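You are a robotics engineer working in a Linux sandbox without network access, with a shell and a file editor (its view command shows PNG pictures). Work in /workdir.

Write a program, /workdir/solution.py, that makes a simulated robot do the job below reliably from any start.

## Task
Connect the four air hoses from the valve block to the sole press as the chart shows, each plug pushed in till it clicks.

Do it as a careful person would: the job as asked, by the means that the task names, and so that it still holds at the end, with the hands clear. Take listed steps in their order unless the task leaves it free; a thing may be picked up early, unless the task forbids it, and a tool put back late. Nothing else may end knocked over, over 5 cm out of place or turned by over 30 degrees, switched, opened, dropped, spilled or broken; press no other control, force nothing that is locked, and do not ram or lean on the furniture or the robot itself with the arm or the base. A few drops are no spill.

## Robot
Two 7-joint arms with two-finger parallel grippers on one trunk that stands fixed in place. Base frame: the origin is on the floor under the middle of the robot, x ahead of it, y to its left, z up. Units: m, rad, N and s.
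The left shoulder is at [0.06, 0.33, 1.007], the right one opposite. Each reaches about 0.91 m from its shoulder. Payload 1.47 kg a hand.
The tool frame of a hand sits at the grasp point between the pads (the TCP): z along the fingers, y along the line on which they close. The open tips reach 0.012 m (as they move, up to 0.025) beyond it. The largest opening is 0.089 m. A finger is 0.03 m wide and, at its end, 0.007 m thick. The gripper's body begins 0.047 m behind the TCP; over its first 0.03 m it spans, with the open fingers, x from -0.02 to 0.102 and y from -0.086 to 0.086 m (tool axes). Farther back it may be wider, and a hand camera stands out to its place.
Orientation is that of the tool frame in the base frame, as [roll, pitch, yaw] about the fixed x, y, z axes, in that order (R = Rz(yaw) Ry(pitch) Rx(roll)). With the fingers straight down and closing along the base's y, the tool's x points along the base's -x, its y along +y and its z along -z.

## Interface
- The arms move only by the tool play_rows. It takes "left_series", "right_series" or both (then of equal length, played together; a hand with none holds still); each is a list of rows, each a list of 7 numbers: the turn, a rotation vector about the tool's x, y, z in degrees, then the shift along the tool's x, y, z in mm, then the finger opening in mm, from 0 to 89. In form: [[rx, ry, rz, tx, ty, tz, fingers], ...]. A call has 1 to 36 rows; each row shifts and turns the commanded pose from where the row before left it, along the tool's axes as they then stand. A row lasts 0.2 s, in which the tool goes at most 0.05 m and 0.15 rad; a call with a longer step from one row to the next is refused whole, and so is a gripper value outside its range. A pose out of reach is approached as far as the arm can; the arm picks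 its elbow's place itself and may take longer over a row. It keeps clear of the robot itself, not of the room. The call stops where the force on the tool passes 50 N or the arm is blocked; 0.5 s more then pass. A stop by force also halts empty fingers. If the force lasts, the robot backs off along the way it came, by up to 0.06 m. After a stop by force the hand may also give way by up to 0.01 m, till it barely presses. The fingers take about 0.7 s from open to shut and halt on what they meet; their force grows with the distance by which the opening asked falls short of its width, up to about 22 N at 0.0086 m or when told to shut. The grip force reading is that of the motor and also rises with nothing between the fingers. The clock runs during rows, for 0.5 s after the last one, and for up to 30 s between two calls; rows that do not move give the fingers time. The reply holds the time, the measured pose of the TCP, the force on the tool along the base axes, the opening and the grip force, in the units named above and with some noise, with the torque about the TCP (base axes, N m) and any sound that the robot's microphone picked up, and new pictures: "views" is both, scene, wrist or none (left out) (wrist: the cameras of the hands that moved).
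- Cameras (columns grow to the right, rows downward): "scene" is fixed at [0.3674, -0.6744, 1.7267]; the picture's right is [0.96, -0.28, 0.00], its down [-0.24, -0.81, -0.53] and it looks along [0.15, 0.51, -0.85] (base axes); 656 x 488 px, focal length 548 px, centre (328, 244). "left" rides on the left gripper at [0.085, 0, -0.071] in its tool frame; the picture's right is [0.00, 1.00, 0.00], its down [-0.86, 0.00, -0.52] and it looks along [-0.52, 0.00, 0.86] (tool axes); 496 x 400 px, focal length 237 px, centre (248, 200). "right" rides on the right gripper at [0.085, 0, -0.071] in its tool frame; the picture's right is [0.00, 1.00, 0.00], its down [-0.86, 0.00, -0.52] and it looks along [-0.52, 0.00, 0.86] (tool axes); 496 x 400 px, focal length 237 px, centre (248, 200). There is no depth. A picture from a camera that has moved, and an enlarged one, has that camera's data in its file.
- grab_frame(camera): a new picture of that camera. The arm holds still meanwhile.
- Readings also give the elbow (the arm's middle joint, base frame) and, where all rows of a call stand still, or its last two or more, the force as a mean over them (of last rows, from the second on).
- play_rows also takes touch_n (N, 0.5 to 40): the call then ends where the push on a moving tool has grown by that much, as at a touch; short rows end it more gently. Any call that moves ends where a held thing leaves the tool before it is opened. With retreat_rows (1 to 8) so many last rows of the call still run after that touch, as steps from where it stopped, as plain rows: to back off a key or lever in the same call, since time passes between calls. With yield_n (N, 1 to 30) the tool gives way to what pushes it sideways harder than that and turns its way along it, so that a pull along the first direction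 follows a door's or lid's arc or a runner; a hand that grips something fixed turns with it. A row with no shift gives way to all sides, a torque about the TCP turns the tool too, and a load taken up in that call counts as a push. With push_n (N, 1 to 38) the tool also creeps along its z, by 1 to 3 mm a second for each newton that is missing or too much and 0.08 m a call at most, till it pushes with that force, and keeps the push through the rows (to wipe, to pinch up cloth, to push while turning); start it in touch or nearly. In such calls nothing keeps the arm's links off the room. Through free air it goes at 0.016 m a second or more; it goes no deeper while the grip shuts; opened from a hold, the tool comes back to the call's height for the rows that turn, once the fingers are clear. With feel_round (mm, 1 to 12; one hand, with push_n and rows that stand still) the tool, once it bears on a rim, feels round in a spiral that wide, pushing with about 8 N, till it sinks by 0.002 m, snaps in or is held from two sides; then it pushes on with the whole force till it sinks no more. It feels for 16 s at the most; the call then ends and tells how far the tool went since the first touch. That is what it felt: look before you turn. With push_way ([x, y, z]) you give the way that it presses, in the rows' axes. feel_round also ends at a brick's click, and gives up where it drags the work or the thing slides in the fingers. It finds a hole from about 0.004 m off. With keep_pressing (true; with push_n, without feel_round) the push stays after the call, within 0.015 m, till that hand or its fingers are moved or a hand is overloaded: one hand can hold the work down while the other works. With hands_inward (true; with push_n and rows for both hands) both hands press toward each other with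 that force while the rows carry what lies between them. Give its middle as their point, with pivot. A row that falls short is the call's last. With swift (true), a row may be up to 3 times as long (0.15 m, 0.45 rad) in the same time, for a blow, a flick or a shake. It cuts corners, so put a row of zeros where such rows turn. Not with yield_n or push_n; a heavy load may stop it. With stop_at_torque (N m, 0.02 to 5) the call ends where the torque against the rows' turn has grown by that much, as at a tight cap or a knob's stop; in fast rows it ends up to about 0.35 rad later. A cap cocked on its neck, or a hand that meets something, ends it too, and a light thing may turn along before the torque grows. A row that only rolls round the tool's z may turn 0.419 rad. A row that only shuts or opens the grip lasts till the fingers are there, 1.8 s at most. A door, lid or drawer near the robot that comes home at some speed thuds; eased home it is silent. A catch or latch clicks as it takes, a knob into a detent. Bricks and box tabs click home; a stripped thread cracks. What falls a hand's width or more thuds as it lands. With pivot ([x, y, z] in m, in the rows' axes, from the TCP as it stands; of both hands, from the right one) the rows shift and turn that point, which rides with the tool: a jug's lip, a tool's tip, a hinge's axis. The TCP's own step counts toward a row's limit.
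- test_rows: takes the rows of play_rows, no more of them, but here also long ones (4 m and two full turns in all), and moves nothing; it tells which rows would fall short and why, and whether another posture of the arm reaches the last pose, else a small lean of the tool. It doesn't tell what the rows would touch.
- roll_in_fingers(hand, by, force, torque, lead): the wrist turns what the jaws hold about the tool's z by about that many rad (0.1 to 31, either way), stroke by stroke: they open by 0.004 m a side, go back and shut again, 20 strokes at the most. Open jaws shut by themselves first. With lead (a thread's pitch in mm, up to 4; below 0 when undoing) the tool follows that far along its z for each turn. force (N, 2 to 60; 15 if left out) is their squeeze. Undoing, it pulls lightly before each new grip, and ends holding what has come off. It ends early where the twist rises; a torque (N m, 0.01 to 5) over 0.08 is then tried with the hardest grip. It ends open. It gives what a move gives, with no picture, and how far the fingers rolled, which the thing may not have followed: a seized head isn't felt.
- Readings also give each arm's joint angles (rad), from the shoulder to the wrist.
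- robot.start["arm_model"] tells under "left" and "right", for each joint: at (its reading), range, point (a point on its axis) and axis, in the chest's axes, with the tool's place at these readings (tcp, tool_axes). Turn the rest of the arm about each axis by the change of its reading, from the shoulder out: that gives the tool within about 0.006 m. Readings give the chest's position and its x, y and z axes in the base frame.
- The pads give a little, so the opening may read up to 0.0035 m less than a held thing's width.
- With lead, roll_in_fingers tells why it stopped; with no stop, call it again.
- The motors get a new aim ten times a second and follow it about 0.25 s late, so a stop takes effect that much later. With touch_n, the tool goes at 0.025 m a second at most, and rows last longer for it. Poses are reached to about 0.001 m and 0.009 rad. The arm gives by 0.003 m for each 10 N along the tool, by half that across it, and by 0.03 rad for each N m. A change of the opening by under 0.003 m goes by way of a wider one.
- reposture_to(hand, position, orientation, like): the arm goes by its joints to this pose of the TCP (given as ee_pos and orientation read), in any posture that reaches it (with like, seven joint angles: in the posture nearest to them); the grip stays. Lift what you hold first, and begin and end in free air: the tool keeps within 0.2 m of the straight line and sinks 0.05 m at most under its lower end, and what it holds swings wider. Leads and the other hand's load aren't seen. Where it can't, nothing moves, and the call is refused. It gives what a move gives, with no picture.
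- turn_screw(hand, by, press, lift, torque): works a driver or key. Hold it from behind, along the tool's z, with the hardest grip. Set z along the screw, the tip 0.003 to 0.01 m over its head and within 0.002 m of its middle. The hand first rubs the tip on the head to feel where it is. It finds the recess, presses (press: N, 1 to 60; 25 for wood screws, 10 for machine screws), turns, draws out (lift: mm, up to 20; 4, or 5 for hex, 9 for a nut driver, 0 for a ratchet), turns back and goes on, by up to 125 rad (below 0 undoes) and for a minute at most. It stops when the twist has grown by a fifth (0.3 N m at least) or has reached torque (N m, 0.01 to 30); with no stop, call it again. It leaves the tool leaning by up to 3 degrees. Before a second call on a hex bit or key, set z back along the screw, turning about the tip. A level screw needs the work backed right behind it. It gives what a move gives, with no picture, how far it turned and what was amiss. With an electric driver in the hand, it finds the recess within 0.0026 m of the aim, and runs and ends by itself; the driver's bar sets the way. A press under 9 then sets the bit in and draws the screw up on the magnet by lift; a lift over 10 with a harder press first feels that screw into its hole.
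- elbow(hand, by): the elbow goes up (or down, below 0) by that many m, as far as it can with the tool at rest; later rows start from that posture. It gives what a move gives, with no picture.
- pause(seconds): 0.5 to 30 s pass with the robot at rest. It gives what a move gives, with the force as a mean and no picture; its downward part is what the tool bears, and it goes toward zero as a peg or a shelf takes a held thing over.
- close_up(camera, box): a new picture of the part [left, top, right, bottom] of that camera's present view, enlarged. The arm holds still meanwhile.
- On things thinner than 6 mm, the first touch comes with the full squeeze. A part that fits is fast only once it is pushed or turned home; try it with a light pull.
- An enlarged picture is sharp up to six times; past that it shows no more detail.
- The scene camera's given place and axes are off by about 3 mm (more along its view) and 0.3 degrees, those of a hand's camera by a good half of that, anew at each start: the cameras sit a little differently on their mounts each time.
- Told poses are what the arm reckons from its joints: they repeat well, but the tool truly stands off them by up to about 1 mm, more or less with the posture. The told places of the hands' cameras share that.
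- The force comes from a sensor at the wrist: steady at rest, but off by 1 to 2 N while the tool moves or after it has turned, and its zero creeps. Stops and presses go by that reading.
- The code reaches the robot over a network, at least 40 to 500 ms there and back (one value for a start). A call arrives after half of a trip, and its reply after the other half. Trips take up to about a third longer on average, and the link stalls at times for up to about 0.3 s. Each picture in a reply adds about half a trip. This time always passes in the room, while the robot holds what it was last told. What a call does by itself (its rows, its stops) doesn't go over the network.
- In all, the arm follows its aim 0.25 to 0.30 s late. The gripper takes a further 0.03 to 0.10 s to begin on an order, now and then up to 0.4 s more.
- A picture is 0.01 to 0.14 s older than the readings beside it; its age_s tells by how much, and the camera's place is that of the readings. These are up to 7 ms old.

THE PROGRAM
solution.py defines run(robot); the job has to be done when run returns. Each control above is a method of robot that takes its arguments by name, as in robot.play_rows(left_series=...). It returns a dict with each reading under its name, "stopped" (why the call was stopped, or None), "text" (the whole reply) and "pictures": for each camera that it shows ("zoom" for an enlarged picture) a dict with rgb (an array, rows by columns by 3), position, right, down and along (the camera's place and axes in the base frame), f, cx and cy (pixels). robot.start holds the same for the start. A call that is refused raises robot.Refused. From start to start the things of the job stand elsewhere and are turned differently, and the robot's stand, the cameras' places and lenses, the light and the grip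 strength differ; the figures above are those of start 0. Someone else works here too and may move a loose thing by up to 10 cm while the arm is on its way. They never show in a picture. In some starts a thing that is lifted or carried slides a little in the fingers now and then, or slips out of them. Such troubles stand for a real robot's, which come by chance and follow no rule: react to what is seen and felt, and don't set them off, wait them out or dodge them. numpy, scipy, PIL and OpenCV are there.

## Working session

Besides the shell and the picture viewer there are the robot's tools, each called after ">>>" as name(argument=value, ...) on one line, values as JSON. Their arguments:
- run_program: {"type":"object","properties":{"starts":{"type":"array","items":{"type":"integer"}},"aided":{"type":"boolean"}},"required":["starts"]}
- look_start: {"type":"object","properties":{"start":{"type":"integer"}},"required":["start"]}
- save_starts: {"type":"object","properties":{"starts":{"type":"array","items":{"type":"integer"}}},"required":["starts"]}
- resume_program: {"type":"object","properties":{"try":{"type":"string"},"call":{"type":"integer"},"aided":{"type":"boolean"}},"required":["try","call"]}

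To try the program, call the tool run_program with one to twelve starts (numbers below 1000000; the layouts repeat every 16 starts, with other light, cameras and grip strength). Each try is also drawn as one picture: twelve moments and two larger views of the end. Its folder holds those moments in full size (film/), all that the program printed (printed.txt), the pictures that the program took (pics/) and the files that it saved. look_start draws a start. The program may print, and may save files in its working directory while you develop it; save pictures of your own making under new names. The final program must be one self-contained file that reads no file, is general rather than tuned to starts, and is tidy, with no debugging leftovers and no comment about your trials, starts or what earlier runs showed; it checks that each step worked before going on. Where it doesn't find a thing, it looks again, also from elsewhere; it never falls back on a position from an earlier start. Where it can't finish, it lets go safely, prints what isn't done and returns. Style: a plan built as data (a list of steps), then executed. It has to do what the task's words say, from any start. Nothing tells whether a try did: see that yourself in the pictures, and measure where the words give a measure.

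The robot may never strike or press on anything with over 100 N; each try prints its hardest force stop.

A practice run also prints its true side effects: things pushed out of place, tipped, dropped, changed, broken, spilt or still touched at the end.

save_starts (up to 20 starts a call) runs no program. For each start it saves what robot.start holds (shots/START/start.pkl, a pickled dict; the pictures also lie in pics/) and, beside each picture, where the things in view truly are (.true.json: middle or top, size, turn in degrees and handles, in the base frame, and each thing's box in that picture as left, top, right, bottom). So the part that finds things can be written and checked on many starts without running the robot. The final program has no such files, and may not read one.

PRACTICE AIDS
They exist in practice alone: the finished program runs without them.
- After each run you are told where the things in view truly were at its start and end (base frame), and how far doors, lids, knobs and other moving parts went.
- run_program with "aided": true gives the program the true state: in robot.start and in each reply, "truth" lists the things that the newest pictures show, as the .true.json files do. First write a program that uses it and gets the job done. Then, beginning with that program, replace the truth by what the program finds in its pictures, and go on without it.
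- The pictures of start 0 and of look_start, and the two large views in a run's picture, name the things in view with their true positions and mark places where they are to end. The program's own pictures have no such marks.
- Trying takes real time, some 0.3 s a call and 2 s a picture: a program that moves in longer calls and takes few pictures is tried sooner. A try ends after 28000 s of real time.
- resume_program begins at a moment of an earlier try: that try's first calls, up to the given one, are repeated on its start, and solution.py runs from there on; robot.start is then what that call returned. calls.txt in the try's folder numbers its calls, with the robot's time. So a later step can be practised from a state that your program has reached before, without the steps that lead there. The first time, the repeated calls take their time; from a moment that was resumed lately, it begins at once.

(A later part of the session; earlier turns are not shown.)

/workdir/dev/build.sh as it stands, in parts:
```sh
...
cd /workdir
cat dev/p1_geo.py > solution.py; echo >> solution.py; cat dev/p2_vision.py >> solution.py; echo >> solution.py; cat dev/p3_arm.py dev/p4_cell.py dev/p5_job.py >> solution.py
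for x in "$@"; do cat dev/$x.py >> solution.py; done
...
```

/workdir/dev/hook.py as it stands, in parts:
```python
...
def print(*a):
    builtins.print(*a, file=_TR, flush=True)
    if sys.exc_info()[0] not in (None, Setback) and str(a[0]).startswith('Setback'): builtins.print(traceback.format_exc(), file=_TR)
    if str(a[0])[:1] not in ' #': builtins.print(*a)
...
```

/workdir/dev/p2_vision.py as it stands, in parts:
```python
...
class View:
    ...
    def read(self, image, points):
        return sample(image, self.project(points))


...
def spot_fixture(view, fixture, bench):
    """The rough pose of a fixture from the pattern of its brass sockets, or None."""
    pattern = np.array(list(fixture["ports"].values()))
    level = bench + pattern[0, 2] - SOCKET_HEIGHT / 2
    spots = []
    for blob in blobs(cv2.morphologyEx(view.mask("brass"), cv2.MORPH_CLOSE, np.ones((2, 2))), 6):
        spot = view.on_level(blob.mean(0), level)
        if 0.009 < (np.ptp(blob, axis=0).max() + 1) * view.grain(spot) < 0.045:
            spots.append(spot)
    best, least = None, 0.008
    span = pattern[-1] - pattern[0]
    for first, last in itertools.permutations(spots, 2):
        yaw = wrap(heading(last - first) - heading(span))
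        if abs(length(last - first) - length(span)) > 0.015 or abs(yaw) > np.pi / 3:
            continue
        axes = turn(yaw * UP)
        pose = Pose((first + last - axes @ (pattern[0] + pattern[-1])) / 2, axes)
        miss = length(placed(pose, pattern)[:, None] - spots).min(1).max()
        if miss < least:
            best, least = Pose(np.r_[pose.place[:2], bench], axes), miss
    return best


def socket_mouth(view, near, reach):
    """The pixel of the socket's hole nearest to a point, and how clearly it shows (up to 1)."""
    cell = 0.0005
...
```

```bash
cd /workdir && sed -n 1340,1763p solution.py
```

```text
        for view in filter(None, self.bench_views([plug.place for plug in self.last_seen[colour]], closely)):
            for plug in self.loose_plugs(view, colour, self.bench.level + FLAT):
                if view.shows(plug.place, 25) and is_new(plug, tried + found) and len(found) < wanted:
                    tried.append(plug)
                    if closely or self.bench.gap(plug.place) < 0.005:
                        plug = self.examine(colour, plug, view.eye)
                    if plug and is_new(plug, found):
                        found.append(plug)
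            if len(found) == wanted:
                break
        self.park(*self.arms)
        self.last_seen[colour] = found
        return found

    def examine(self, colour, rough, eye):
        """The exact pose of a plug that was spotted from eye and may lie higher than it seemed."""
        spot = rough.place + 0.03 * unit(eye - rough.place)
        for over in ((-0.05, 0, 0.33), (-0.18, 0.03, 0.31), (0.04, -0.04, 0.34)):
            view = self.look_from(spot + over, spot, 0.17)
            plug = view and self.measure_plug(view, colour, rough, (0, 0.04, 0.08, -0.04))
            if plug:
                return plug
        return None

    def measure_plug(self, view, colour, guess, rises=(0, 0.02, -0.02)):
        """Spotting takes a plug to lie flat and in full view, so guess itself is a start for the fit too."""
        sightings = (self.loose_plugs(view, colour, guess.place[2] + rise) for rise in rises)
        spotted = (rough for plugs in sightings
                   for rough in sorted(plugs, key=lambda plug: length(plug.place - guess.place))[:2])
        tilted = abs(guess.axes[2, 2]) > 0.15
        for rough in itertools.chain([guess], spotted) if tilted else itertools.chain(spotted, [guess]):
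            plug = fit_plug(view, colour, rough)
            if plug:
                return self.with_room(view, colour, plug)
        return None

    def inspect(self):
        """Look at the plugs that are in until each is seen to be home. One that stands off its
        socket is noted as proud, and one that is gone is struck off the record."""
        plugged, self.proud = self.bench.plugged, {}
        for fixture, pose in self.bench.fixtures:
            sockets = {name: self.bench.ports[name] for name in fixture["ports"] if name in plugged}
            gaps, bare = {name: [] for name in sockets}, {name: [] for name in sockets}
            for eye in ((-0.33, 0, 0.35), (-0.31, 0.1, 0.35), (-0.25, -0.1, 0.39), (-0.27, 0, 0.37)):
                home = all(known_median(gaps[name]) < self.play[name] for name in sockets)
                arm = not home and self.camera_at(pose.place + eye, pose.place + 0.08 * UP)
                views = {name: arm.look(socket + 0.01 * UP, 0.11) for name, socket in sockets.items() if arm}
                feet = [foot_rise(view, sockets[name]) for name, view in views.items()]
                for (name, view), foot in zip(views.items(), np.nan_to_num(feet, nan=known_median(feet + [0]))):
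                    gaps[name].append(collar_gap(view, plugged[name], sockets[name] + foot * UP))
                    bare[name].append(bare_share(view, sockets[name]))
            for name in sockets:
                gap = known_median(gaps[name])
                if gap >= self.play[name]:
                    self.proud[name] = gap
                elif np.isnan(gap) and known_median(bare[name]) > 0.2:
                    del plugged[name]

    # The plan.

    def plan(self, rows):
        """Two steps for each hose, from the press outward, so that no hand reaches over a hose to a valve."""
        rows = sorted(rows, key=lambda row: length(self.bench.ports[row[0]] - self.bench.ports["HEEL"]))
        return [step for valve, colour, cylinder in rows
                for step in (Step(colour, valve, cylinder), Step(colour, cylinder, valve))]

    def ends_for(self, step, plugs):
        """The plug for this step, if it is among these, and the place of the hose's other end."""
        lead = self.bench.ports[step.port] - self.bench.ports[step.mate]
        if len(plugs) == 2:
            tail, head = sorted(plugs, key=lambda plug: plug.place @ lead)
            return head, tail.place
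        if plugs and step.mate not in self.bench.plugged and plugs[0].axes[:, 2] @ lead < 0:
            return None, plugs[0].place
        return plugs[0] if plugs else None, self.bench.ports[step.mate]

    def precedence(self, step):
        """Of a hose's two ends, one that may have to be towed out goes first, while the other is loose.
        Else that one does which disturbs the other less: a drawn tail follows the hose, but one that
        the springy hose pushes may leave the bench."""
        plugs = self.last_seen[step.colour]
        head, tail = self.ends_for(step, plugs)
        if len(plugs) < 2:
            return 1 if head else 0
        slack = length(head.place - tail) - ARCH_LOSS - length(self.bench.ports[step.port] - tail)
        room = max(0, placed(inverse(self.bench.strip), tail)[0] + 0.1)
        return 10 * max(0, 0.4 * slack - room) + max(0.3 * slack, -slack) - 0.5 * self.bench.needs_tow(head)

    # Taking a plug and laying it down.

    def approach(self, colour, plug, route, shifts):
        """Bring the open fingers over a plug, looking at it on the way; returns it as it lies now."""
        arm, sightings = route.arm, [plug]
        for near, span, leeway in ((False, 0.22, 0.05), (True, 0.11, 0.015)):
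            arm.opening = GRIP_OPENING if near else 2 * GRIP_OPENING
            grasp = self.grasp(colour, plug, route, shifts)
            way = [shifted(grasp, rise * UP) for rise in (LIFT, 0.03)] if near else [lookout_for(arm, grasp)]
            arm.move(*way, still=1)
            plug = self.measure_plug(arm.look(plug.place, span), colour, plug)
            if not plug or not any(lies_alike(plug, before, leeway) for before in sightings):
                raise Setback(f"the {colour} plug doesn't lie as it was seen")
            sightings.append(plug)
        return plug._replace(room=min(seen.room for seen in sightings[1:]))

    def grasp(self, colour, plug, route, shifts):
        """The grasp for a plug that the hand is on its way to; from here on the fingers feel their way."""
        arm, grasp = route.arm, self.bench.free_grasp(plug, route.lean, shifts, least=-0.002)
        track = grasp and arm.follow(arm.joints, subdivide(arm.aim, [grasp], 0.04))
        if not grasp or track and self.bench.arm_gap(arm, track[-1:]) < -0.008:
            raise Setback(f"there is no room for the hand at the {colour} plug")
        return grasp

    def pinch(self, arm, grasp, deeper):
        """Lower the fingers to a grasp, or so much deeper as nothing is in their way, and shut them."""
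        if arm.move(shifted(grasp, 0.017 * UP), touch=2 * SNAG):
            raise Setback(f"something is in the way of the {arm.name} hand")
        arm.settle(arm.aim)
        bottom = shifted(arm.aim, -(0.017 + deeper) * UP)
        for _ in range(3):      # a hose or a plug that is touched too early may yet give way
            touched = arm.move(bottom, step=0.0015, touch=LIGHT_TOUCH)
            if not touched or arm.pose.place[2] < grasp.place[2] + 0.002 - min(0, deeper):
                break
        arm.move(shifted(arm.aim, (0.001 if touched else max(0, deeper) / 3) * UP))
        arm.grip(0)
        if deeper < 0 and arm.reading("grip_width") < FLAT + CORNER:      # only its top is between the pads
            arm.grip(GRIP_OPENING)
            arm.move(shifted(arm.aim, -0.002 * UP), step=0.001, touch=LIGHT_TOUCH)
            arm.grip(0)
        if arm.empty:
            raise Setback(f"the {arm.name} fingers shut on nothing")

    def measure_held(self, arm, colour, held, view):
        plug = fit_plug(view, colour, compose(arm.pose, in_pads(held)), held=True)
        seen = plug and compose(inverse(arm.pose), plug)
        return seen if seen and grip_depth(seen) > 0 else in_pads(held)

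    def carry(self, arm, colour, poses):
        """Bring a held plug through the poses; where a hose holds the hand back, go back and over it."""
        for tug in TUGS:
            caught = arm.move(*poses, step=0.03, swing=0.12, still=1, touch=tug)
            if not arm.holding:
                raise Setback(f"the {colour} plug slipped out of the fingers")
            if not caught:
                return
            rest = poses[max(0, nearest(poses, arm.aim) - 4):]
            rises = np.minimum(0.05, 0.02 * np.arange(len(rest)))[::-1]
            poses = rest[:1] + [shifted(pose, rise * UP) for pose, rise in zip(rest, rises)]
        raise Setback(f"the {colour} hose is caught")

    def lay_down(self, arm, poses):
        """Follow the rest of the poses and set down what the hand holds. An empty hand is turned
        fingers down, so that no hose stays lying on it."""
        arm.move(*poses[nearest(poses, arm.aim):], step=0.03, swing=0.12, touch=SNAG)
        if arm.empty:
            arm.move(Pose(arm.aim.place, axes_from(-UP, arm.aim.axes[:, 0])), still=2, touch=SNAG)
        else:
            arm.move(shifted(arm.aim, -(LIFT + 0.002) * UP), step=0.003, touch=LIGHT_TOUCH)

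    def set_out(self, routes):
        """The first of the routes to whose beginning its arm gets, or None."""
        return next((route for route in routes if self.travel(route.arm, [route.joints])), None)

    def clutter(self, colour):
        """Points not to lay a plug on: the other hoses on the bench, and where it has lain awkwardly."""
        points = [np.reshape([plug.place for _, plug in self.tried[colour]], (-1, 3))]
        for view in itertools.islice(self.bench_views([], False), 3 * bool(self.lying_beside(colour))):
            points += [view.on_level(np.argwhere(view.mask(other))[:, ::-1], self.bench.level + HOSE_RADIUS)
                       for other in self.lying_beside(colour)]
        return np.concatenate(points)

    def lay_aside(self, step, plug, tail, shifts=BODY_SHIFTS, apart=0):
        """Move a plug that is hemmed in to the free strip, at least so far apart from its tail;
        tells whether a hand could get at it."""
        lead = self.bench.ports[step.port] - self.bench.ports[step.mate]
        rests = self.bench.rests(plug, tail, max(length(lead), apart) * unit(lead), self.clutter(step.colour))
        route = self.set_out(self.bench.removals(self.arms, plug, rests, shifts))
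        if route:
            plug = self.approach(step.colour, plug, route, shifts)
            deeper = 0.004
            if plug.room < FINGER_ROOM and shifts is BODY_SHIFTS:      # stay above the hose beside it
                deeper = np.clip(plug.place[2] - GRIP_DEPTH - self.bench.level - 1.7 * HOSE_RADIUS, -0.0025, deeper)
            self.pinch(route.arm, self.grasp(step.colour, plug, route, shifts), deeper)
            self.lay_down(route.arm, route.poses)
        return route is not None

    def lift_by_neck(self, step, plug, tail):
        return self.lay_aside(step, plug, tail, NECK_SHIFTS)

    def tow(self, step, plug, tail):
        """Draw a plug away from the fixtures by the hose's other end; tells whether that was loose for it."""
        stuck = plug.place if plug else self.bench.ports[step.port]
        other = next((other for other in self.last_seen[step.colour] if other is not plug), None)
        if not other or plug and not self.bench.needs_tow(plug):
            return False
        apart = length(other.place - stuck) + (0.06 if plug else 0.18)
        return self.lay_aside(Step(step.colour, step.mate, step.port), other, stuck, apart=apart)

    def rake(self, step, plug, tail):
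        """Drag a plug away from what it lies against; tells whether a hand could get at it."""
        route = self.set_out(self.bench.strokes(self.nearest_arms(plug.place), plug))
        if route:
            arm, first, last = route.arm, route.poses[0], route.poses[-1]
            arm.opening = 0
            arm.move(shifted(first, LOOKOUT * UP))
            if arm.move(shifted(first, 0.015 * UP), still=2, touch=SNAG):
                raise Setback(f"something lies over the {step.colour} plug")
            free = arm.force
            arm.move(shifted(first, -0.008 * UP), step=0.0015, touch=LIGHT_TOUCH)
            for _ in range(16):
                load = arm.force - free
                by = (last.place - first.place) / 16 + 0.0003 * (load[2] - SNAG) * UP
                if length(load[:2]) > 2 * SNAG or arm.move(shifted(arm.aim, by), step=0.0016, touch=2 * SNAG):
                    break
            arm.move(shifted(arm.aim, 0.02 * UP))
        return route is not None

    def draw_out(self, step, plug, tail):
        """Draw a hose to the free strip by a part near its end; tells whether a hand could get at one."""
        bench = self.bench
        lead = bench.ports[step.port] - bench.ports[step.mate]
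        middle = np.r_[bench.strip.place[0] + 0.12, tail[1] + 0.5 * lead[1], bench.level + 0.03]
        eyes = (-0.21, 0, 0.42), (-0.08, 0.09, 0.45), (-0.08, -0.09, 0.45)
        views = [self.look_from(middle + eye, middle, 0.7) for eye in eyes]
        self.park(*self.arms)
        hoses = [trace_hose(views, colour, bench.level) if all(views) else np.zeros((0, 3)) for colour in COLOURS]
        hoses = [points[bench.gap(points) > 0.002] for points in hoses]
        own, others = hoses.pop(COLOURS.index(step.colour)), np.concatenate(hoses)
        handles = []
        for run, handle in hose_handles(own, tail):
            over = others[others[:, 2] > handle.place[2] - 0.015]
            room = length((over - handle.place)[:, :2]).min(initial=0.028)
            repeats = sum(lies_alike(handle, lay, 0.03) for _, lay in self.tried[step.colour])
            handles.append((0.15 * repeats - run - 8 * room, handle))
        for _, handle in best_first(handles)[:8]:
            rests = bench.rests(handle, tail, 0.15 * unit(lead), others)
            route = self.set_out(bench.removals(self.arms, handle, rests, SIDE_SHIFTS))
            if route:
                self.tried[step.colour].append((self.draw_out, handle))
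                grasp, route.arm.opening = self.grasp(step.colour, handle, route, SIDE_SHIFTS), GRIP_OPENING
                route.arm.move(shifted(grasp, 0.02 * UP), touch=SNAG)
                self.pinch(route.arm, grasp, 0.006)
                self.lay_down(route.arm, route.poses)
                return True
        return False

    # Plugging it in.

    def line_up(self, arm, step, held, side, entry):
        """Bring the pin just over the socket, going down so far beside it as entry says.

        Returns the socket's place and the plug's pose in the hand.
        """
        port, views = Pose(self.bench.ports[step.port], np.eye(3)), []
        socket = port.place
        for gap, span in ((HOVER - PIN_LENGTH, 0.15), (0.007, 0.105)):
            if not self.bench.can_seat(seat_for(port.place, held, side), held):
                raise Setback(f"the {step.colour} plug sits badly in the fingers")
            poses = [seat_for(socket + (gap + PIN_LENGTH) * UP, held, side)]
            beside = shifted(poses[0], entry * toward(side))
            if views and entry and self.bench.can_seat(shifted(beside, -0.005 * UP), held):
                poses = [shifted(poses[0], 0.09 * UP), shifted(beside, 0.09 * UP), beside] + poses
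            self.carry(arm, step.colour, poses)
            views.append(arm.look(socket + (gap / 2 + 0.012) * UP, span))
            held = self.measure_held(arm, step.colour, held, views[-1])
            seen, support = fit_shape(views, "brass", socket_outline, port, (0.0006,) * 3 + (1e-4,) * 3,
                                      (0.003, 0.002, 0.0012, 0.0007))
            if support > 0.35 and length(seen.place - port.place) < 0.005:
                socket = seen.place
        return socket, held

    def push(self, arm, seat, hardest=HARDEST_PUSH):
        """Push the plug down to its stop, giving way to side forces; tells whether it clicked."""
        arm.move(arm.aim, still=2)
        free, inward = arm.force, toward(heading(arm.shoulder - seat.place))
        by = -(0.005 if arm.pose.place[2] - seat.place[2] > PIN_LENGTH else 0.003) * UP
        for _ in range(20):
            arm.move(shifted(arm.aim, by), step=0.003, still=2)
            load, short = arm.force - free, arm.pose.place[2] - seat.place[2]
            most, feed = (RIM_PUSH, 0.0015) if short > ON_RIM else (hardest, 0.0022)
            if not arm.holding or short < -0.002 or load[2] > (HOME_PUSH if "snap" in arm.heard else most):
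                break
            by = np.r_[np.clip(0.00035 * load[:2], -0.001, 0.001), -feed] + 0.27 * feed * inward * (load[2] > 1.5)
        for _ in range(5):
            load = arm.force - free
            if length(load) > 2.5:
                by = load * (0.0003, 0.0003, 0.0007) - 0.0002 * load[2] * inward
                arm.move(shifted(arm.aim, by), step=0.004, still=2)
        return "snap" in arm.heard

    def push_home(self, arm, colour, socket, held, side):
        """Push a lined-up plug in, with a new grip where it stops half way; tells how it ended."""
        for regrips in range(3):
            if self.push(arm, seat_for(socket, held, side)):
                return "home"
            before, held = held, self.measure_held(arm, colour, held, arm.look(socket + 0.015 * UP, 0.1))
            plug = compose(arm.pose, held)
            gap = placed(plug, COLLAR * UP) - socket
            if gap[2] > ON_RIM or length(gap[:2]) > 0.004 or plug.axes[2, 2] > -0.97:
                return "missed"
            if regrips == 2 or regrips and length(held.place - before.place) < 0.002:
                return "jammed"
            arm.grip(GRIP_OPENING)
            socket, held = socket + gap * (1, 1, 0), held_at(np.arccos(held.axes[2, 2]), DEEP_GRIP)
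            arm.settle(seat_for(socket + gap[2] * UP, held, side))
            arm.grip(0)

    def insert(self, arm, step, held, side):
        """After a miss the aim is nudged. A jam is taken for a hose under the plug's collar, so the
        plug then comes in from the side."""
        misses, entries = 0, itertools.cycle(ENTRIES)
        for count in range(len(NUDGES)):
            socket, held = self.line_up(arm, step, held, side, next(entries) if count > min(misses, 2) else 0)
            socket = socket + turn(side * UP) @ np.r_[NUDGES[misses], 0]
            arm.settle(seat_for(socket + (PIN_LENGTH + 0.002) * UP, held, side))
            outcome = self.push_home(arm, step.colour, socket, held, side)
            if outcome == "home":
                return
            misses += outcome == "missed"
            arm.move(shifted(arm.aim, 0.02 * UP), step=0.004)
        raise Setback(f"the {step.colour} plug didn't click into {step.port}")

    def plug_in(self, step, plug, tail):
        """Take a plug to its port and push it home; tells whether a hand could get at it."""
        route = plug.room > FINGER_ROOM and self.set_out(self.bench.best_routes(self.arms, plug, step.port, tail))
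        if not route:
            return False
        arm, others = route.arm, [other for other in self.last_seen[step.colour] if other is not plug]
        plug = self.approach(step.colour, plug, route, SIDE_SHIFTS)
        if plug.room < FINGER_ROOM - 0.002:
            raise Setback(f"another hose lies against the {step.colour} plug")
        lies_flat = abs(plug.axes[2, 2]) < 0.1
        self.pinch(arm, self.grasp(step.colour, plug, route, SIDE_SHIFTS), 0.006 if lies_flat else 0.003)
        if not arm.holding:
            raise Setback(f"the fingers have no good hold of the {step.colour} plug")
        held = compose(inverse(arm.pose), plug)
        way_back = [shifted(arm.aim, 0.001 * UP)]
        try:
            held = self.measure_held(arm, step.colour, held, arm.look(placed(arm.pose, held.place), 0.09))
            carries = self.bench.carries(arm.aim, held, step.port, tail)
            routes = self.bench.routes(arm, [arm.joints], route.lean, carries)
            route = next((route for route in routes if arm.reaches(route.poses)), None)
            if route is None:
                raise Setback(f"the {arm.name} hand can't bring the {step.colour} plug to {step.port}")
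            way_back = route.poses[::-1]
            self.carry(arm, step.colour, route.poses)
            self.insert(arm, step, held, route.side)
        except Exception:
            self.lay_down(arm, way_back)
            raise
        self.bench.plugged[step.port], self.last_seen[step.colour] = step.colour, others
        return True

    def press_again(self, step):
        """Push a plug back home that its hose has drawn part of the way out."""
        self.play[step.port] = PROUD
        route = self.set_out(self.bench.returns(self.arms, step.port, self.bench.ports[step.mate]))
        if not route:
            raise Setback(f"no hand can get at the plug in {step.port}")
        arm, seat = route.arm, route.poses[-1]
        grasp, arm.opening = shifted(seat, self.proud[step.port] * UP), GRIP_OPENING
        if arm.move(backed_off(grasp), grasp, touch=SNAG):
            raise Setback(f"something is in the way of the {arm.name} hand")
        arm.settle(grasp)
        arm.grip(0)
        self.push(arm, seat, HOME_PUSH)

    # Carrying the plan out.

    def connect(self, step, closely):
        """Plug one end of a hose in, or else move it to where that can be done. Of the ways to do
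        so, that comes first which was tried least on the plug as it lies."""
        plug, tail = self.ends_for(step, self.find_plugs(step.colour, closely))
        if not closely:
            return plug and self.plug_in(step, plug, tail)
        actions = [self.plug_in, self.tow, self.lay_aside, self.lift_by_neck, self.draw_out, self.rake]
        lay = plug or Pose(self.bench.ports[step.port], np.eye(3))
        tried = [action for action, before in self.tried[step.colour] if lies_alike(lay, before, 0.012)]
        for action in sorted(actions if plug else [self.draw_out, self.tow], key=tried.count):
            self.tried[step.colour].append((action, lay))
            if action(step, plug, tail):
                return True
        raise Setback(f"no hand can get at the loose end of the {step.colour} hose")

    def attempt(self, action, *details):
        """Do an action and clear the hands; whatever goes wrong is reported instead of ending the job."""
        for arm in self.arms:
            arm.heard = ""
        for deed in (lambda: action(*details), lambda: self.park(*self.arms)):
            try:
                deed()
            except Exception as trouble:
                print(f"Setback: {trouble}.")

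    def execute(self, steps):
        """Work through the steps, going back to any whose plug has come loose; returns those left undone."""
        tries, undone = dict.fromkeys(steps, 0), steps
        for limit in TRIES:
            for step in [step for step in undone if step.port in self.proud]:
                self.attempt(self.press_again, step)
            while due := [step for step in steps if step.port not in self.bench.plugged and tries[step] < limit]:
                ends = [step for step in due if step.colour == due[0].colour]
                if len(ends) == 2:
                    self.attempt(self.find_plugs, due[0].colour)
                step = min(ends, key=self.precedence)
                self.attempt(self.connect, step, tries[step] > 0)
                tries[step] += 1
                if any("pop" in arm.heard for arm in self.arms):
                    self.attempt(self.inspect)
            self.attempt(self.inspect)
            undone = [step for step in steps if step.port not in self.bench.plugged or step.port in self.proud]
            if not undone:
                break
        return undone


def run(robot):
    job = Job(robot)
    try:
        steps = job.plan(job.survey())
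    except (Setback, robot.Refused) as trouble:
        print(f"No hose is connected: {trouble}.")
        return
    undone = [f"{step.colour} to {step.port}" for step in job.execute(steps)]
    print(f"Not done: {', '.join(undone)}." if undone else "All four hoses are connected.")
```

```bash
cd /workdir && cat dev/build.sh && python - <<'E'
import re
p='dev/p2_vision.py'
s=open(p).read()
s=s.replace("    return best\n\n\n\ndef collar_gap","    return best\n\n\ndef collar_gap")
print(repr(s[:120]))
open(p,'w').write(s)
print(repr(open('dev/p1_geo.py').read()[-80:]))
print(repr(open('dev/p3_arm.py').read()[:80]))
E
```

```text
#!/bin/bash
cd /workdir
cat dev/p1_geo.py > solution.py; echo >> solution.py; cat dev/p2_vision.py >> solution.py; echo >> solution.py; cat dev/p3_arm.py dev/p4_cell.py dev/p5_job.py >> solution.py
for x in "$@"; do cat dev/$x.py >> solution.py; done
python -c "import ast;ast.parse(open('solution.py').read())"; wc -l solution.py
'# ---------------------------------------------------------------- pictures\n\n# Hue, half its range in degrees, and the l'
's_from(axes[:, 2], axes[:, 0])\n    return Pose(eye - axes @ CAMERA_PLACE, axes)\n'
'\n# ---------------------------------------------------------------- the arms\n\nMO'
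```

```bash
cd /workdir && echo >> dev/p1_geo.py && bash dev/build.sh && python - <<'E'
import ast,re,collections
src=open('solution.py').read()
t=ast.parse(src)
words=collections.Counter(re.findall(r'[A-Za-z_]\w*',src))
defs=[n.name for n in ast.walk(t) if isinstance(n,(ast.FunctionDef,ast.ClassDef))]
for n in t.body:
    if isinstance(n,ast.Assign):
        for x in ast.walk(n.targets[0]):
            if isinstance(x,ast.Name): defs.append(x.id)
    if isinstance(n,(ast.Import,ast.ImportFrom)):
        defs+=[(a.asname or a.name) for a in n.names]
print('unused',[d for d in defs if words[d]<2])
print('longest',max(map(len,src.splitlines())))
print('triple blanks',src.count('\n\n\n\n'))
for w in ('start ','trial','run ','earlier','truth'):
    for i,l in enumerate(src.splitlines(),1):
        if ('#' in l or '"""' in l) and w in l: print(w,i,l.strip())
E
mkdir -p dev/v062 && cp dev/p[1-5]*.py solution.py dev/v062/; cat dev/check.sh; md5sum solution.py
```

```text
1763 solution.py
unused []
longest 116
triple blanks 0
start  133 """The poses from start through all goals, in steps no longer than step and swing."""
start  929 """The poses from start to end, turning by yaw about the vertical and passing arch over the end."""
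start  1365 """Spotting takes a plug to lie flat and in full view, so guess itself is a start for the fit too."""
run  486 """Poses on the plain and level parts of a traced hose, each after its run from the anchor."""
#!/bin/bash
for d in /workdir/runs/$1*; do echo "== $(basename $d): snaps $(grep -c 'HEARD.*snap' $d/trace.txt); $(grep 'push_home' $d/trace.txt | awk '{print substr($NF,1,1)}' | tr -d '\n'); steps $(grep -c STEP $d/trace.txt); $(grep 'HEARD' $d/trace.txt | grep -v 'HEARD snap \[' | tr '\n' ' ')"; done
95bdb0add38b7152347a8413e7122417  solution.py
```

>>> run_program(starts=[7008,7009,7010,7011,7012,7013,7014,7015,7016,7017,7018,7019])

```text
start 7008: the program ran to its end; ended at 844 s after 440 calls; force stops 0; side effects: none; picture: runs/064_start7008/film.png
truly, at the start (base frame, m): green air hose middle [0.513, 0.108, 0.743]; green hose plug middle [0.475, 0.364, 0.747], turned -6.0 degrees; green hose plug middle [0.55, -0.151, 0.747], turned -8.0 degrees; red air hose middle [0.566, 0.103, 0.743]; red hose plug middle [0.566, 0.3, 0.747], turned -139.0 degrees; red hose plug middle [0.565, -0.095, 0.747], turned -127.0 degrees; blue air hose middle [0.48, 0.001, 0.743]; blue hose plug middle [0.534, 0.293, 0.747], turned 176.0 degrees; blue hose plug middle [0.456, -0.293, 0.747], turned 148.0 degrees; yellow air hose middle [0.523, -0.271, 0.743]; yellow hose plug middle [0.506, -0.064, 0.747], turned -132.0 degrees; yellow hose plug middle [0.539, -0.479, 0.747], turned -146.0 degrees
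truly, at the end (base frame, m): green air hose middle [0.733, 0.027, 0.869]; green hose plug middle [0.654, 0.239, 0.81], turned -40.0 degrees; green hose plug middle [0.8, -0.19, 0.826], turned -161.0 degrees; red air hose middle [0.694, 0.076, 0.837]; red hose plug middle [0.654, 0.19, 0.81], turned -60.0 degrees; red hose plug middle [0.71, -0.017, 0.826], turned -150.0 degrees; blue air hose middle [0.719, -0.095, 0.845]; blue hose plug middle [0.654, 0.14, 0.81], turned -60.0 degrees; blue hose plug middle [0.714, -0.333, 0.826], turned -150.0 degrees; yellow air hose middle [0.678, -0.053, 0.875]; yellow hose plug middle [0.654, 0.09, 0.81], turned -80.0 degrees; yellow hose plug middle [0.62, -0.19, 0.826], turned -121.0 degrees
All four hoses are connected.

start 7009: the program ran to its end; ended at 626 s after 357 calls; force stops 0; side effects: none; picture: runs/064_start7009/film.png
truly, at the start (base frame, m): green air hose middle [0.45, -0.089, 0.743]; green hose plug middle [0.449, 0.178, 0.747], turned -3.0 degrees; green hose plug middle [0.454, -0.357, 0.747], turned 2.0 degrees; red air hose middle [0.55, 0.031, 0.743]; red hose plug middle [0.551, 0.229, 0.747], turned -143.0 degrees; red hose plug middle [0.55, -0.167, 0.747], turned -121.0 degrees; blue air hose middle [0.471, -0.182, 0.743]; blue hose plug middle [0.488, 0.115, 0.747], turned 167.0 degrees; blue hose plug middle [0.454, -0.48, 0.747], turned 168.0 degrees; yellow air hose middle [0.511, -0.204, 0.743]; yellow hose plug middle [0.51, 0.003, 0.747], turned -137.0 degrees; yellow hose plug middle [0.511, -0.412, 0.747], turned -150.0 degrees
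truly, at the end (base frame, m): green air hose middle [0.733, -0.021, 0.865]; green hose plug middle [0.654, 0.189, 0.81], turned 76.0 degrees; green hose plug middle [0.8, -0.24, 0.826], turned -160.0 degrees; red air hose middle [0.672, 0.025, 0.855]; red hose plug middle [0.654, 0.14, 0.81], turned -52.0 degrees; red hose plug middle [0.71, -0.067, 0.826], turned -152.0 degrees; blue air hose middle [0.644, -0.158, 0.839]; blue hose plug middle [0.654, 0.089, 0.811], turned 28.0 degrees; blue hose plug middle [0.714, -0.383, 0.826], turned -122.0 degrees; yellow air hose middle [0.675, -0.095, 0.867]; yellow hose plug middle [0.654, 0.04, 0.811], turned -41.0 degrees; yellow hose plug middle [0.62, -0.24, 0.826], turned -116.0 degrees
All four hoses are connected.

start 7010: the program ran to its end; ended at 840 s after 438 calls; force stops 0; side effects: none; picture: runs/064_start7010/film.png
truly, at the start (base frame, m): green air hose middle [0.374, 0.172, 0.744]; green hose plug middle [0.416, 0.435, 0.747], turned -150.0 degrees; green hose plug middle [0.33, -0.09, 0.747], turned 24.0 degrees; red air hose middle [0.466, 0.222, 0.743]; red hose plug middle [0.464, 0.42, 0.747], turned -142.0 degrees; red hose plug middle [0.469, 0.024, 0.747], turned -120.0 degrees; blue air hose middle [0.379, -0.054, 0.743]; blue hose plug middle [0.407, 0.24, 0.748], turned -105.0 degrees; blue hose plug middle [0.37, -0.351, 0.747], turned -170.0 degrees; yellow air hose middle [0.414, -0.219, 0.743]; yellow hose plug middle [0.403, -0.011, 0.747], turned -134.0 degrees; yellow hose plug middle [0.423, -0.426, 0.747], turned -147.0 degrees
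truly, at the end (base frame, m): green air hose middle [0.609, 0.121, 0.86]; green hose plug middle [0.554, 0.339, 0.81], turned -30.0 degrees; green hose plug middle [0.7, -0.09, 0.826], turned -166.0 degrees; red air hose middle [0.556, 0.172, 0.834]; red hose plug middle [0.554, 0.29, 0.81], turned -41.0 degrees; red hose plug middle [0.61, 0.083, 0.826], turned -130.0 degrees; blue air hose middle [0.551, -0.011, 0.839]; blue hose plug middle [0.555, 0.239, 0.811], turned -53.0 degrees; blue hose plug middle [0.614, -0.233, 0.826], turned -140.0 degrees; yellow air hose middle [0.529, 0.041, 0.822]; yellow hose plug middle [0.554, 0.19, 0.81], turned -81.0 degrees; yellow hose plug middle [0.52, -0.09, 0.826], turned -110.0 degrees
All four hoses are connected.

start 7011: the program ran to its end; ended at 1425 s after 740 calls; force stops 0; side effects: none; picture: runs/064_start7011/film.png
truly, at the start (base frame, m): green air hose middle [0.5, 0.262, 0.747]; green hose plug middle [0.458, 0.513, 0.747], turned 1.0 degrees; green hose plug middle [0.411, 0.11, 0.747], turned 83.0 degrees; red air hose middle [0.567, 0.292, 0.743]; red hose plug middle [0.566, 0.49, 0.747], turned -147.0 degrees; red hose plug middle [0.567, 0.094, 0.747], turned -146.0 degrees; blue air hose middle [0.479, 0.117, 0.743]; blue hose plug middle [0.509, 0.412, 0.748], turned -102.0 degrees; blue hose plug middle [0.455, -0.18, 0.747], turned 175.0 degrees; yellow air hose middle [0.574, 0.025, 0.743]; yellow hose plug middle [0.579, 0.233, 0.747], turned -148.0 degrees; yellow hose plug middle [0.569, -0.183, 0.747], turned -157.0 degrees
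truly, at the end (base frame, m): green air hose middle [0.699, 0.173, 0.853]; green hose plug middle [0.654, 0.389, 0.81], turned 89.0 degrees; green hose plug middle [0.799, -0.039, 0.827], turned -44.0 degrees; red air hose middle [0.654, 0.232, 0.851]; red hose plug middle [0.654, 0.34, 0.81], turned -41.0 degrees; red hose plug middle [0.71, 0.133, 0.826], turned 171.0 degrees; blue air hose middle [0.645, 0.043, 0.828]; blue hose plug middle [0.654, 0.289, 0.81], turned -41.0 degrees; blue hose plug middle [0.714, -0.182, 0.827], turned -128.0 degrees; yellow air hose middle [0.602, 0.092, 0.84]; yellow hose plug middle [0.655, 0.24, 0.81], turned -91.0 degrees; yellow hose plug middle [0.619, -0.039, 0.831], turned -105.0 degrees
Setback: the green plug doesn't lie as it was seen.
Setback: the green hose is caught.
Setback: the green plug doesn't lie as it was seen.
Setback: something is in the way of the left hand.
Setback: the green plug doesn't lie as it was seen.
Not done: yellow to OUTER.

start 7012: the program ran to its end; ended at 768 s after 437 calls; force stops 0; side effects: none; picture: runs/064_start7012/film.png
truly, at the start (base frame, m): green air hose middle [0.482, 0.152, 0.743]; green hose plug middle [0.453, 0.418, 0.747], turned -31.0 degrees; green hose plug middle [0.516, -0.112, 0.747], turned -11.0 degrees; red air hose middle [0.519, 0.236, 0.743]; red hose plug middle [0.519, 0.434, 0.747], turned -141.0 degrees; red hose plug middle [0.521, 0.038, 0.747], turned -119.0 degrees; blue air hose middle [0.446, 0.0, 0.743]; blue hose plug middle [0.448, 0.298, 0.747], turned 173.0 degrees; blue hose plug middle [0.444, -0.298, 0.747], turned 13.0 degrees; yellow air hose middle [0.489, -0.237, 0.747]; yellow hose plug middle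 [0.575, -0.051, 0.763], turned 155.0 degrees; yellow hose plug middle [0.44, -0.436, 0.747], turned -139.0 degrees
truly, at the end (base frame, m): green air hose middle [0.671, 0.076, 0.875]; green hose plug middle [0.604, 0.289, 0.81], turned -40.0 degrees; green hose plug middle [0.75, -0.14, 0.826], turned -160.0 degrees; red air hose middle [0.636, 0.13, 0.871]; red hose plug middle [0.604, 0.24, 0.81], turned -50.0 degrees; red hose plug middle [0.66, 0.032, 0.827], turned -151.0 degrees; blue air hose middle [0.644, -0.052, 0.856]; blue hose plug middle [0.604, 0.19, 0.81], turned -60.0 degrees; blue hose plug middle [0.664, -0.283, 0.827], turned -139.0 degrees; yellow air hose middle [0.625, -0.009, 0.853]; yellow hose plug middle [0.604, 0.14, 0.81], turned -51.0 degrees; yellow hose plug middle [0.57, -0.14, 0.826], turned -170.0 degrees
All four hoses are connected.

start 7013: the program ran to its end; ended at 769 s after 404 calls; force stops 0; side effects: none; picture: runs/064_start7013/film.png
truly, at the start (base frame, m): green air hose middle [0.349, 0.234, 0.743]; green hose plug middle [0.372, 0.501, 0.747], turned -8.0 degrees; green hose plug middle [0.327, -0.033, 0.747], turned -3.0 degrees; red air hose middle [0.453, 0.248, 0.743]; red hose plug middle [0.463, 0.446, 0.747], turned -146.0 degrees; red hose plug middle [0.445, 0.051, 0.747], turned -123.0 degrees; blue air hose middle [0.399, 0.152, 0.743]; blue hose plug middle [0.414, 0.45, 0.747], turned 167.0 degrees; blue hose plug middle [0.383, -0.145, 0.747], turned 168.0 degrees; yellow air hose middle [0.465, 0.001, 0.743]; yellow hose plug middle [0.487, 0.208, 0.747], turned -143.0 degrees; yellow hose plug middle [0.442, -0.205, 0.747], turned -156.0 degrees
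truly, at the end (base frame, m): green air hose middle [0.632, 0.176, 0.874]; green hose plug middle [0.554, 0.389, 0.81], turned -50.0 degrees; green hose plug middle [0.7, -0.04, 0.826], turned -160.0 degrees; red air hose middle [0.628, 0.24, 0.871]; red hose plug middle [0.554, 0.34, 0.81], turned -41.0 degrees; red hose plug middle [0.61, 0.133, 0.827], turned 170.0 degrees; blue air hose middle [0.608, 0.056, 0.871]; blue hose plug middle [0.554, 0.29, 0.81], turned -40.0 degrees; blue hose plug middle [0.614, -0.183, 0.826], turned -131.0 degrees; yellow air hose middle [0.576, 0.104, 0.877]; yellow hose plug middle [0.554, 0.24, 0.81], turned -10.0 degrees; yellow hose plug middle [0.52, -0.04, 0.826], turned -110.0 degrees
All four hoses are connected.

start 7014: the program ran to its end; ended at 651 s after 366 calls; force stops 0; side effects: none; picture: runs/064_start7014/film.png
truly, at the start (base frame, m): green air hose middle [0.435, 0.008, 0.743]; green hose plug middle [0.444, 0.275, 0.747], turned -5.0 degrees; green hose plug middle [0.428, -0.26, 0.747], turned 0.0 degrees; red air hose middle [0.586, 0.244, 0.743]; red hose plug middle [0.604, 0.441, 0.747], turned -148.0 degrees; red hose plug middle [0.569, 0.047, 0.747], turned -126.0 degrees; blue air hose middle [0.484, -0.055, 0.743]; blue hose plug middle [0.498, 0.242, 0.747], turned 168.0 degrees; blue hose plug middle [0.47, -0.353, 0.747], turned 168.0 degrees; yellow air hose middle [0.54, -0.252, 0.743]; yellow hose plug middle [0.523, -0.045, 0.747], turned -132.0 degrees; yellow hose plug middle [0.555, -0.46, 0.747], turned -146.0 degrees
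truly, at the end (base frame, m): green air hose middle [0.732, 0.079, 0.869]; green hose plug middle [0.654, 0.29, 0.81], turned 70.0 degrees; green hose plug middle [0.8, -0.14, 0.826], turned -160.0 degrees; red air hose middle [0.722, 0.139, 0.853]; red hose plug middle [0.654, 0.24, 0.81], turned -60.0 degrees; red hose plug middle [0.709, 0.032, 0.827], turned -151.0 degrees; blue air hose middle [0.646, -0.058, 0.841]; blue hose plug middle [0.654, 0.189, 0.811], turned 0.0 degrees; blue hose plug middle [0.714, -0.283, 0.826], turned -140.0 degrees; yellow air hose middle [0.674, 0.0, 0.882]; yellow hose plug middle [0.654, 0.14, 0.81], turned -80.0 degrees; yellow hose plug middle [0.62, -0.14, 0.826], turned -120.0 degrees
All four hoses are connected.

start 7015: the program ran to its end; ended at 801 s after 474 calls; force stops 0; side effects: none; picture: runs/064_start7015/film.png
truly, at the start (base frame, m): green air hose middle [0.492, 0.117, 0.744]; green hose plug middle [0.543, 0.377, 0.747], turned 148.0 degrees; green hose plug middle [0.385, -0.127, 0.747], turned -42.0 degrees; red air hose middle [0.485, 0.102, 0.743]; red hose plug middle [0.518, 0.297, 0.747], turned -152.0 degrees; red hose plug middle [0.453, -0.093, 0.747], turned -136.0 degrees; blue air hose middle [0.435, -0.064, 0.743]; blue hose plug middle [0.445, 0.234, 0.747], turned 167.0 degrees; blue hose plug middle [0.426, -0.362, 0.747], turned 157.0 degrees; yellow air hose middle [0.47, -0.291, 0.744]; yellow hose plug middle [0.342, -0.133, 0.747], turned 0.0 degrees; yellow hose plug middle [0.532, -0.484, 0.747], turned -170.0 degrees
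truly, at the end (base frame, m): green air hose middle [0.663, 0.072, 0.858]; green hose plug middle [0.604, 0.289, 0.81], turned -50.0 degrees; green hose plug middle [0.749, -0.14, 0.826], turned 140.0 degrees; red air hose middle [0.597, 0.121, 0.884]; red hose plug middle [0.604, 0.24, 0.81], turned 5.0 degrees; red hose plug middle [0.66, 0.033, 0.826], turned -99.0 degrees; blue air hose middle [0.594, -0.058, 0.838]; blue hose plug middle [0.604, 0.189, 0.81], turned -60.0 degrees; blue hose plug middle [0.663, -0.282, 0.827], turned -138.0 degrees; yellow air hose middle [0.565, -0.001, 0.866]; yellow hose plug middle [0.604, 0.14, 0.81], turned 42.0 degrees; yellow hose plug middle [0.57, -0.14, 0.826], turned -91.0 degrees
All four hoses are connected.

start 7016: the program ran to its end; ended at 834 s after 459 calls; force stops 0; side effects: none; picture: runs/064_start7016/film.png
truly, at the start (base frame, m): green air hose middle [0.449, -0.019, 0.743]; green hose plug middle [0.435, 0.248, 0.747], turned 0.0 degrees; green hose plug middle [0.465, -0.287, 0.747], turned 5.0 degrees; red air hose middle [0.559, 0.12, 0.743]; red hose plug middle [0.559, 0.317, 0.747], turned -143.0 degrees; red hose plug middle [0.561, -0.078, 0.747], turned -120.0 degrees; blue air hose middle [0.485, -0.142, 0.743]; blue hose plug middle [0.483, 0.156, 0.747], turned 171.0 degrees; blue hose plug middle [0.487, -0.44, 0.747], turned 171.0 degrees; yellow air hose middle [0.531, -0.22, 0.743]; yellow hose plug middle [0.538, -0.013, 0.747], turned -139.0 degrees; yellow hose plug middle [0.523, -0.428, 0.747], turned -152.0 degrees
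truly, at the end (base frame, m): green air hose middle [0.733, 0.026, 0.877]; green hose plug middle [0.654, 0.239, 0.81], turned -49.0 degrees; green hose plug middle [0.8, -0.19, 0.826], turned -160.0 degrees; red air hose middle [0.728, 0.095, 0.876]; red hose plug middle [0.654, 0.19, 0.81], turned -60.0 degrees; red hose plug middle [0.71, -0.017, 0.826], turned -151.0 degrees; blue air hose middle [0.637, -0.111, 0.847]; blue hose plug middle [0.654, 0.138, 0.811], turned 47.0 degrees; blue hose plug middle [0.713, -0.333, 0.827], turned -134.0 degrees; yellow air hose middle [0.607, -0.052, 0.872]; yellow hose plug middle [0.654, 0.09, 0.81], turned -80.0 degrees; yellow hose plug middle [0.62, -0.19, 0.826], turned -120.0 degrees
All four hoses are connected.

start 7017: the program ran to its end; ended at 761 s after 364 calls; force stops 0; side effects: none; picture: runs/064_start7017/film.png
truly, at the start (base frame, m): green air hose middle [0.42, 0.153, 0.743]; green hose plug middle [0.44, 0.415, 0.747], turned -4.0 degrees; green hose plug middle [0.382, -0.105, 0.747], turned 19.0 degrees; red air hose middle [0.502, 0.153, 0.743]; red hose plug middle [0.499, 0.35, 0.747], turned -142.0 degrees; red hose plug middle [0.507, -0.045, 0.747], turned -119.0 degrees; blue air hose middle [0.414, -0.13, 0.743]; blue hose plug middle [0.398, 0.162, 0.747], turned -126.0 degrees; blue hose plug middle [0.42, -0.426, 0.747], turned -159.0 degrees; yellow air hose middle [0.512, -0.22, 0.743]; yellow hose plug middle [0.465, -0.017, 0.747], turned -124.0 degrees; yellow hose plug middle [0.558, -0.422, 0.747], turned -137.0 degrees
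truly, at the end (base frame, m): green air hose middle [0.681, 0.076, 0.883]; green hose plug middle [0.604, 0.289, 0.81], turned -42.0 degrees; green hose plug middle [0.75, -0.14, 0.826], turned -160.0 degrees; red air hose middle [0.675, 0.14, 0.889]; red hose plug middle [0.604, 0.24, 0.81], turned -51.0 degrees; red hose plug middle [0.66, 0.033, 0.826], turned -179.0 degrees; blue air hose middle [0.591, -0.058, 0.838]; blue hose plug middle [0.603, 0.189, 0.811], turned 49.0 degrees; blue hose plug middle [0.664, -0.282, 0.827], turned -129.0 degrees; yellow air hose middle [0.606, 0.005, 0.895]; yellow hose plug middle [0.604, 0.14, 0.811], turned -79.0 degrees; yellow hose plug middle [0.57, -0.14, 0.826], turned -121.0 degrees
Setback: stopped (right hand): the arm was blocked (arm near the robot's body); the commanded pose is now the measured one.
All four hoses are connected.

start 7018: the program ran to its end; ended at 983 s after 529 calls; force stops 0; side effects: none; picture: runs/064_start7018/film.png
truly, at the start (base frame, m): green air hose middle [0.511, -0.036, 0.744]; green hose plug middle [0.488, 0.231, 0.747], turned 97.0 degrees; green hose plug middle [0.553, -0.3, 0.747], turned 27.0 degrees; red air hose middle [0.584, 0.066, 0.743]; red hose plug middle [0.601, 0.263, 0.747], turned -148.0 degrees; red hose plug middle [0.569, -0.131, 0.747], turned -125.0 degrees; blue air hose middle [0.531, -0.255, 0.745]; blue hose plug middle [0.47, 0.036, 0.747], turned 178.0 degrees; blue hose plug middle [0.586, -0.546, 0.747], turned 37.0 degrees; yellow air hose middle [0.53, -0.254, 0.749]; yellow hose plug middle [0.526, -0.048, 0.747], turned 179.0 degrees; yellow hose plug middle [0.557, -0.46, 0.747], turned 7.0 degrees
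truly, at the end (base frame, m): green air hose middle [0.735, -0.024, 0.869]; green hose plug middle [0.654, 0.19, 0.81], turned -50.0 degrees; green hose plug middle [0.8, -0.24, 0.826], turned 172.0 degrees; red air hose middle [0.701, 0.025, 0.867]; red hose plug middle [0.654, 0.14, 0.81], turned -68.0 degrees; red hose plug middle [0.71, -0.067, 0.826], turned -160.0 degrees; blue air hose middle [0.72, -0.133, 0.859]; blue hose plug middle [0.654, 0.09, 0.81], turned 170.0 degrees; blue hose plug middle [0.714, -0.383, 0.826], turned 51.0 degrees; yellow air hose middle [0.649, -0.105, 0.843]; yellow hose plug middle [0.654, 0.04, 0.81], turned 104.0 degrees; yellow hose plug middle [0.62, -0.24, 0.826], turned 20.0 degrees
All four hoses are connected.

start 7019: the program ran to its end; ended at 808 s after 461 calls; force stops 0; side effects: none; picture: runs/064_start7019/film.png
truly, at the start (base frame, m): green air hose middle [0.564, 0.076, 0.743]; green hose plug middle [0.576, 0.343, 0.747], turned -6.0 degrees; green hose plug middle [0.553, -0.192, 0.747], turned -1.0 degrees; red air hose middle [0.535, 0.198, 0.743]; red hose plug middle [0.526, 0.396, 0.747], turned -140.0 degrees; red hose plug middle [0.546, 0.001, 0.747], turned -121.0 degrees; blue air hose middle [0.476, -0.069, 0.743]; blue hose plug middle [0.497, 0.227, 0.747], turned 167.0 degrees; blue hose plug middle [0.455, -0.367, 0.747], turned 167.0 degrees; yellow air hose middle [0.534, -0.193, 0.743]; yellow hose plug middle [0.507, 0.013, 0.747], turned -130.0 degrees; yellow hose plug middle [0.56, -0.399, 0.747], turned -145.0 degrees
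truly, at the end (base frame, m): green air hose middle [0.733, 0.128, 0.87]; green hose plug middle [0.654, 0.339, 0.81], turned 80.0 degrees; green hose plug middle [0.8, -0.089, 0.826], turned -159.0 degrees; red air hose middle [0.728, 0.192, 0.864]; red hose plug middle [0.654, 0.291, 0.811], turned -51.0 degrees; red hose plug middle [0.71, 0.083, 0.826], turned 169.0 degrees; blue air hose middle [0.648, -0.009, 0.838]; blue hose plug middle [0.654, 0.239, 0.811], turned 7.0 degrees; blue hose plug middle [0.714, -0.233, 0.826], turned -130.0 degrees; yellow air hose middle [0.605, 0.045, 0.87]; yellow hose plug middle [0.654, 0.189, 0.811], turned -69.0 degrees; yellow hose plug middle [0.621, -0.09, 0.827], turned -108.0 degrees
All four hoses are connected.
```

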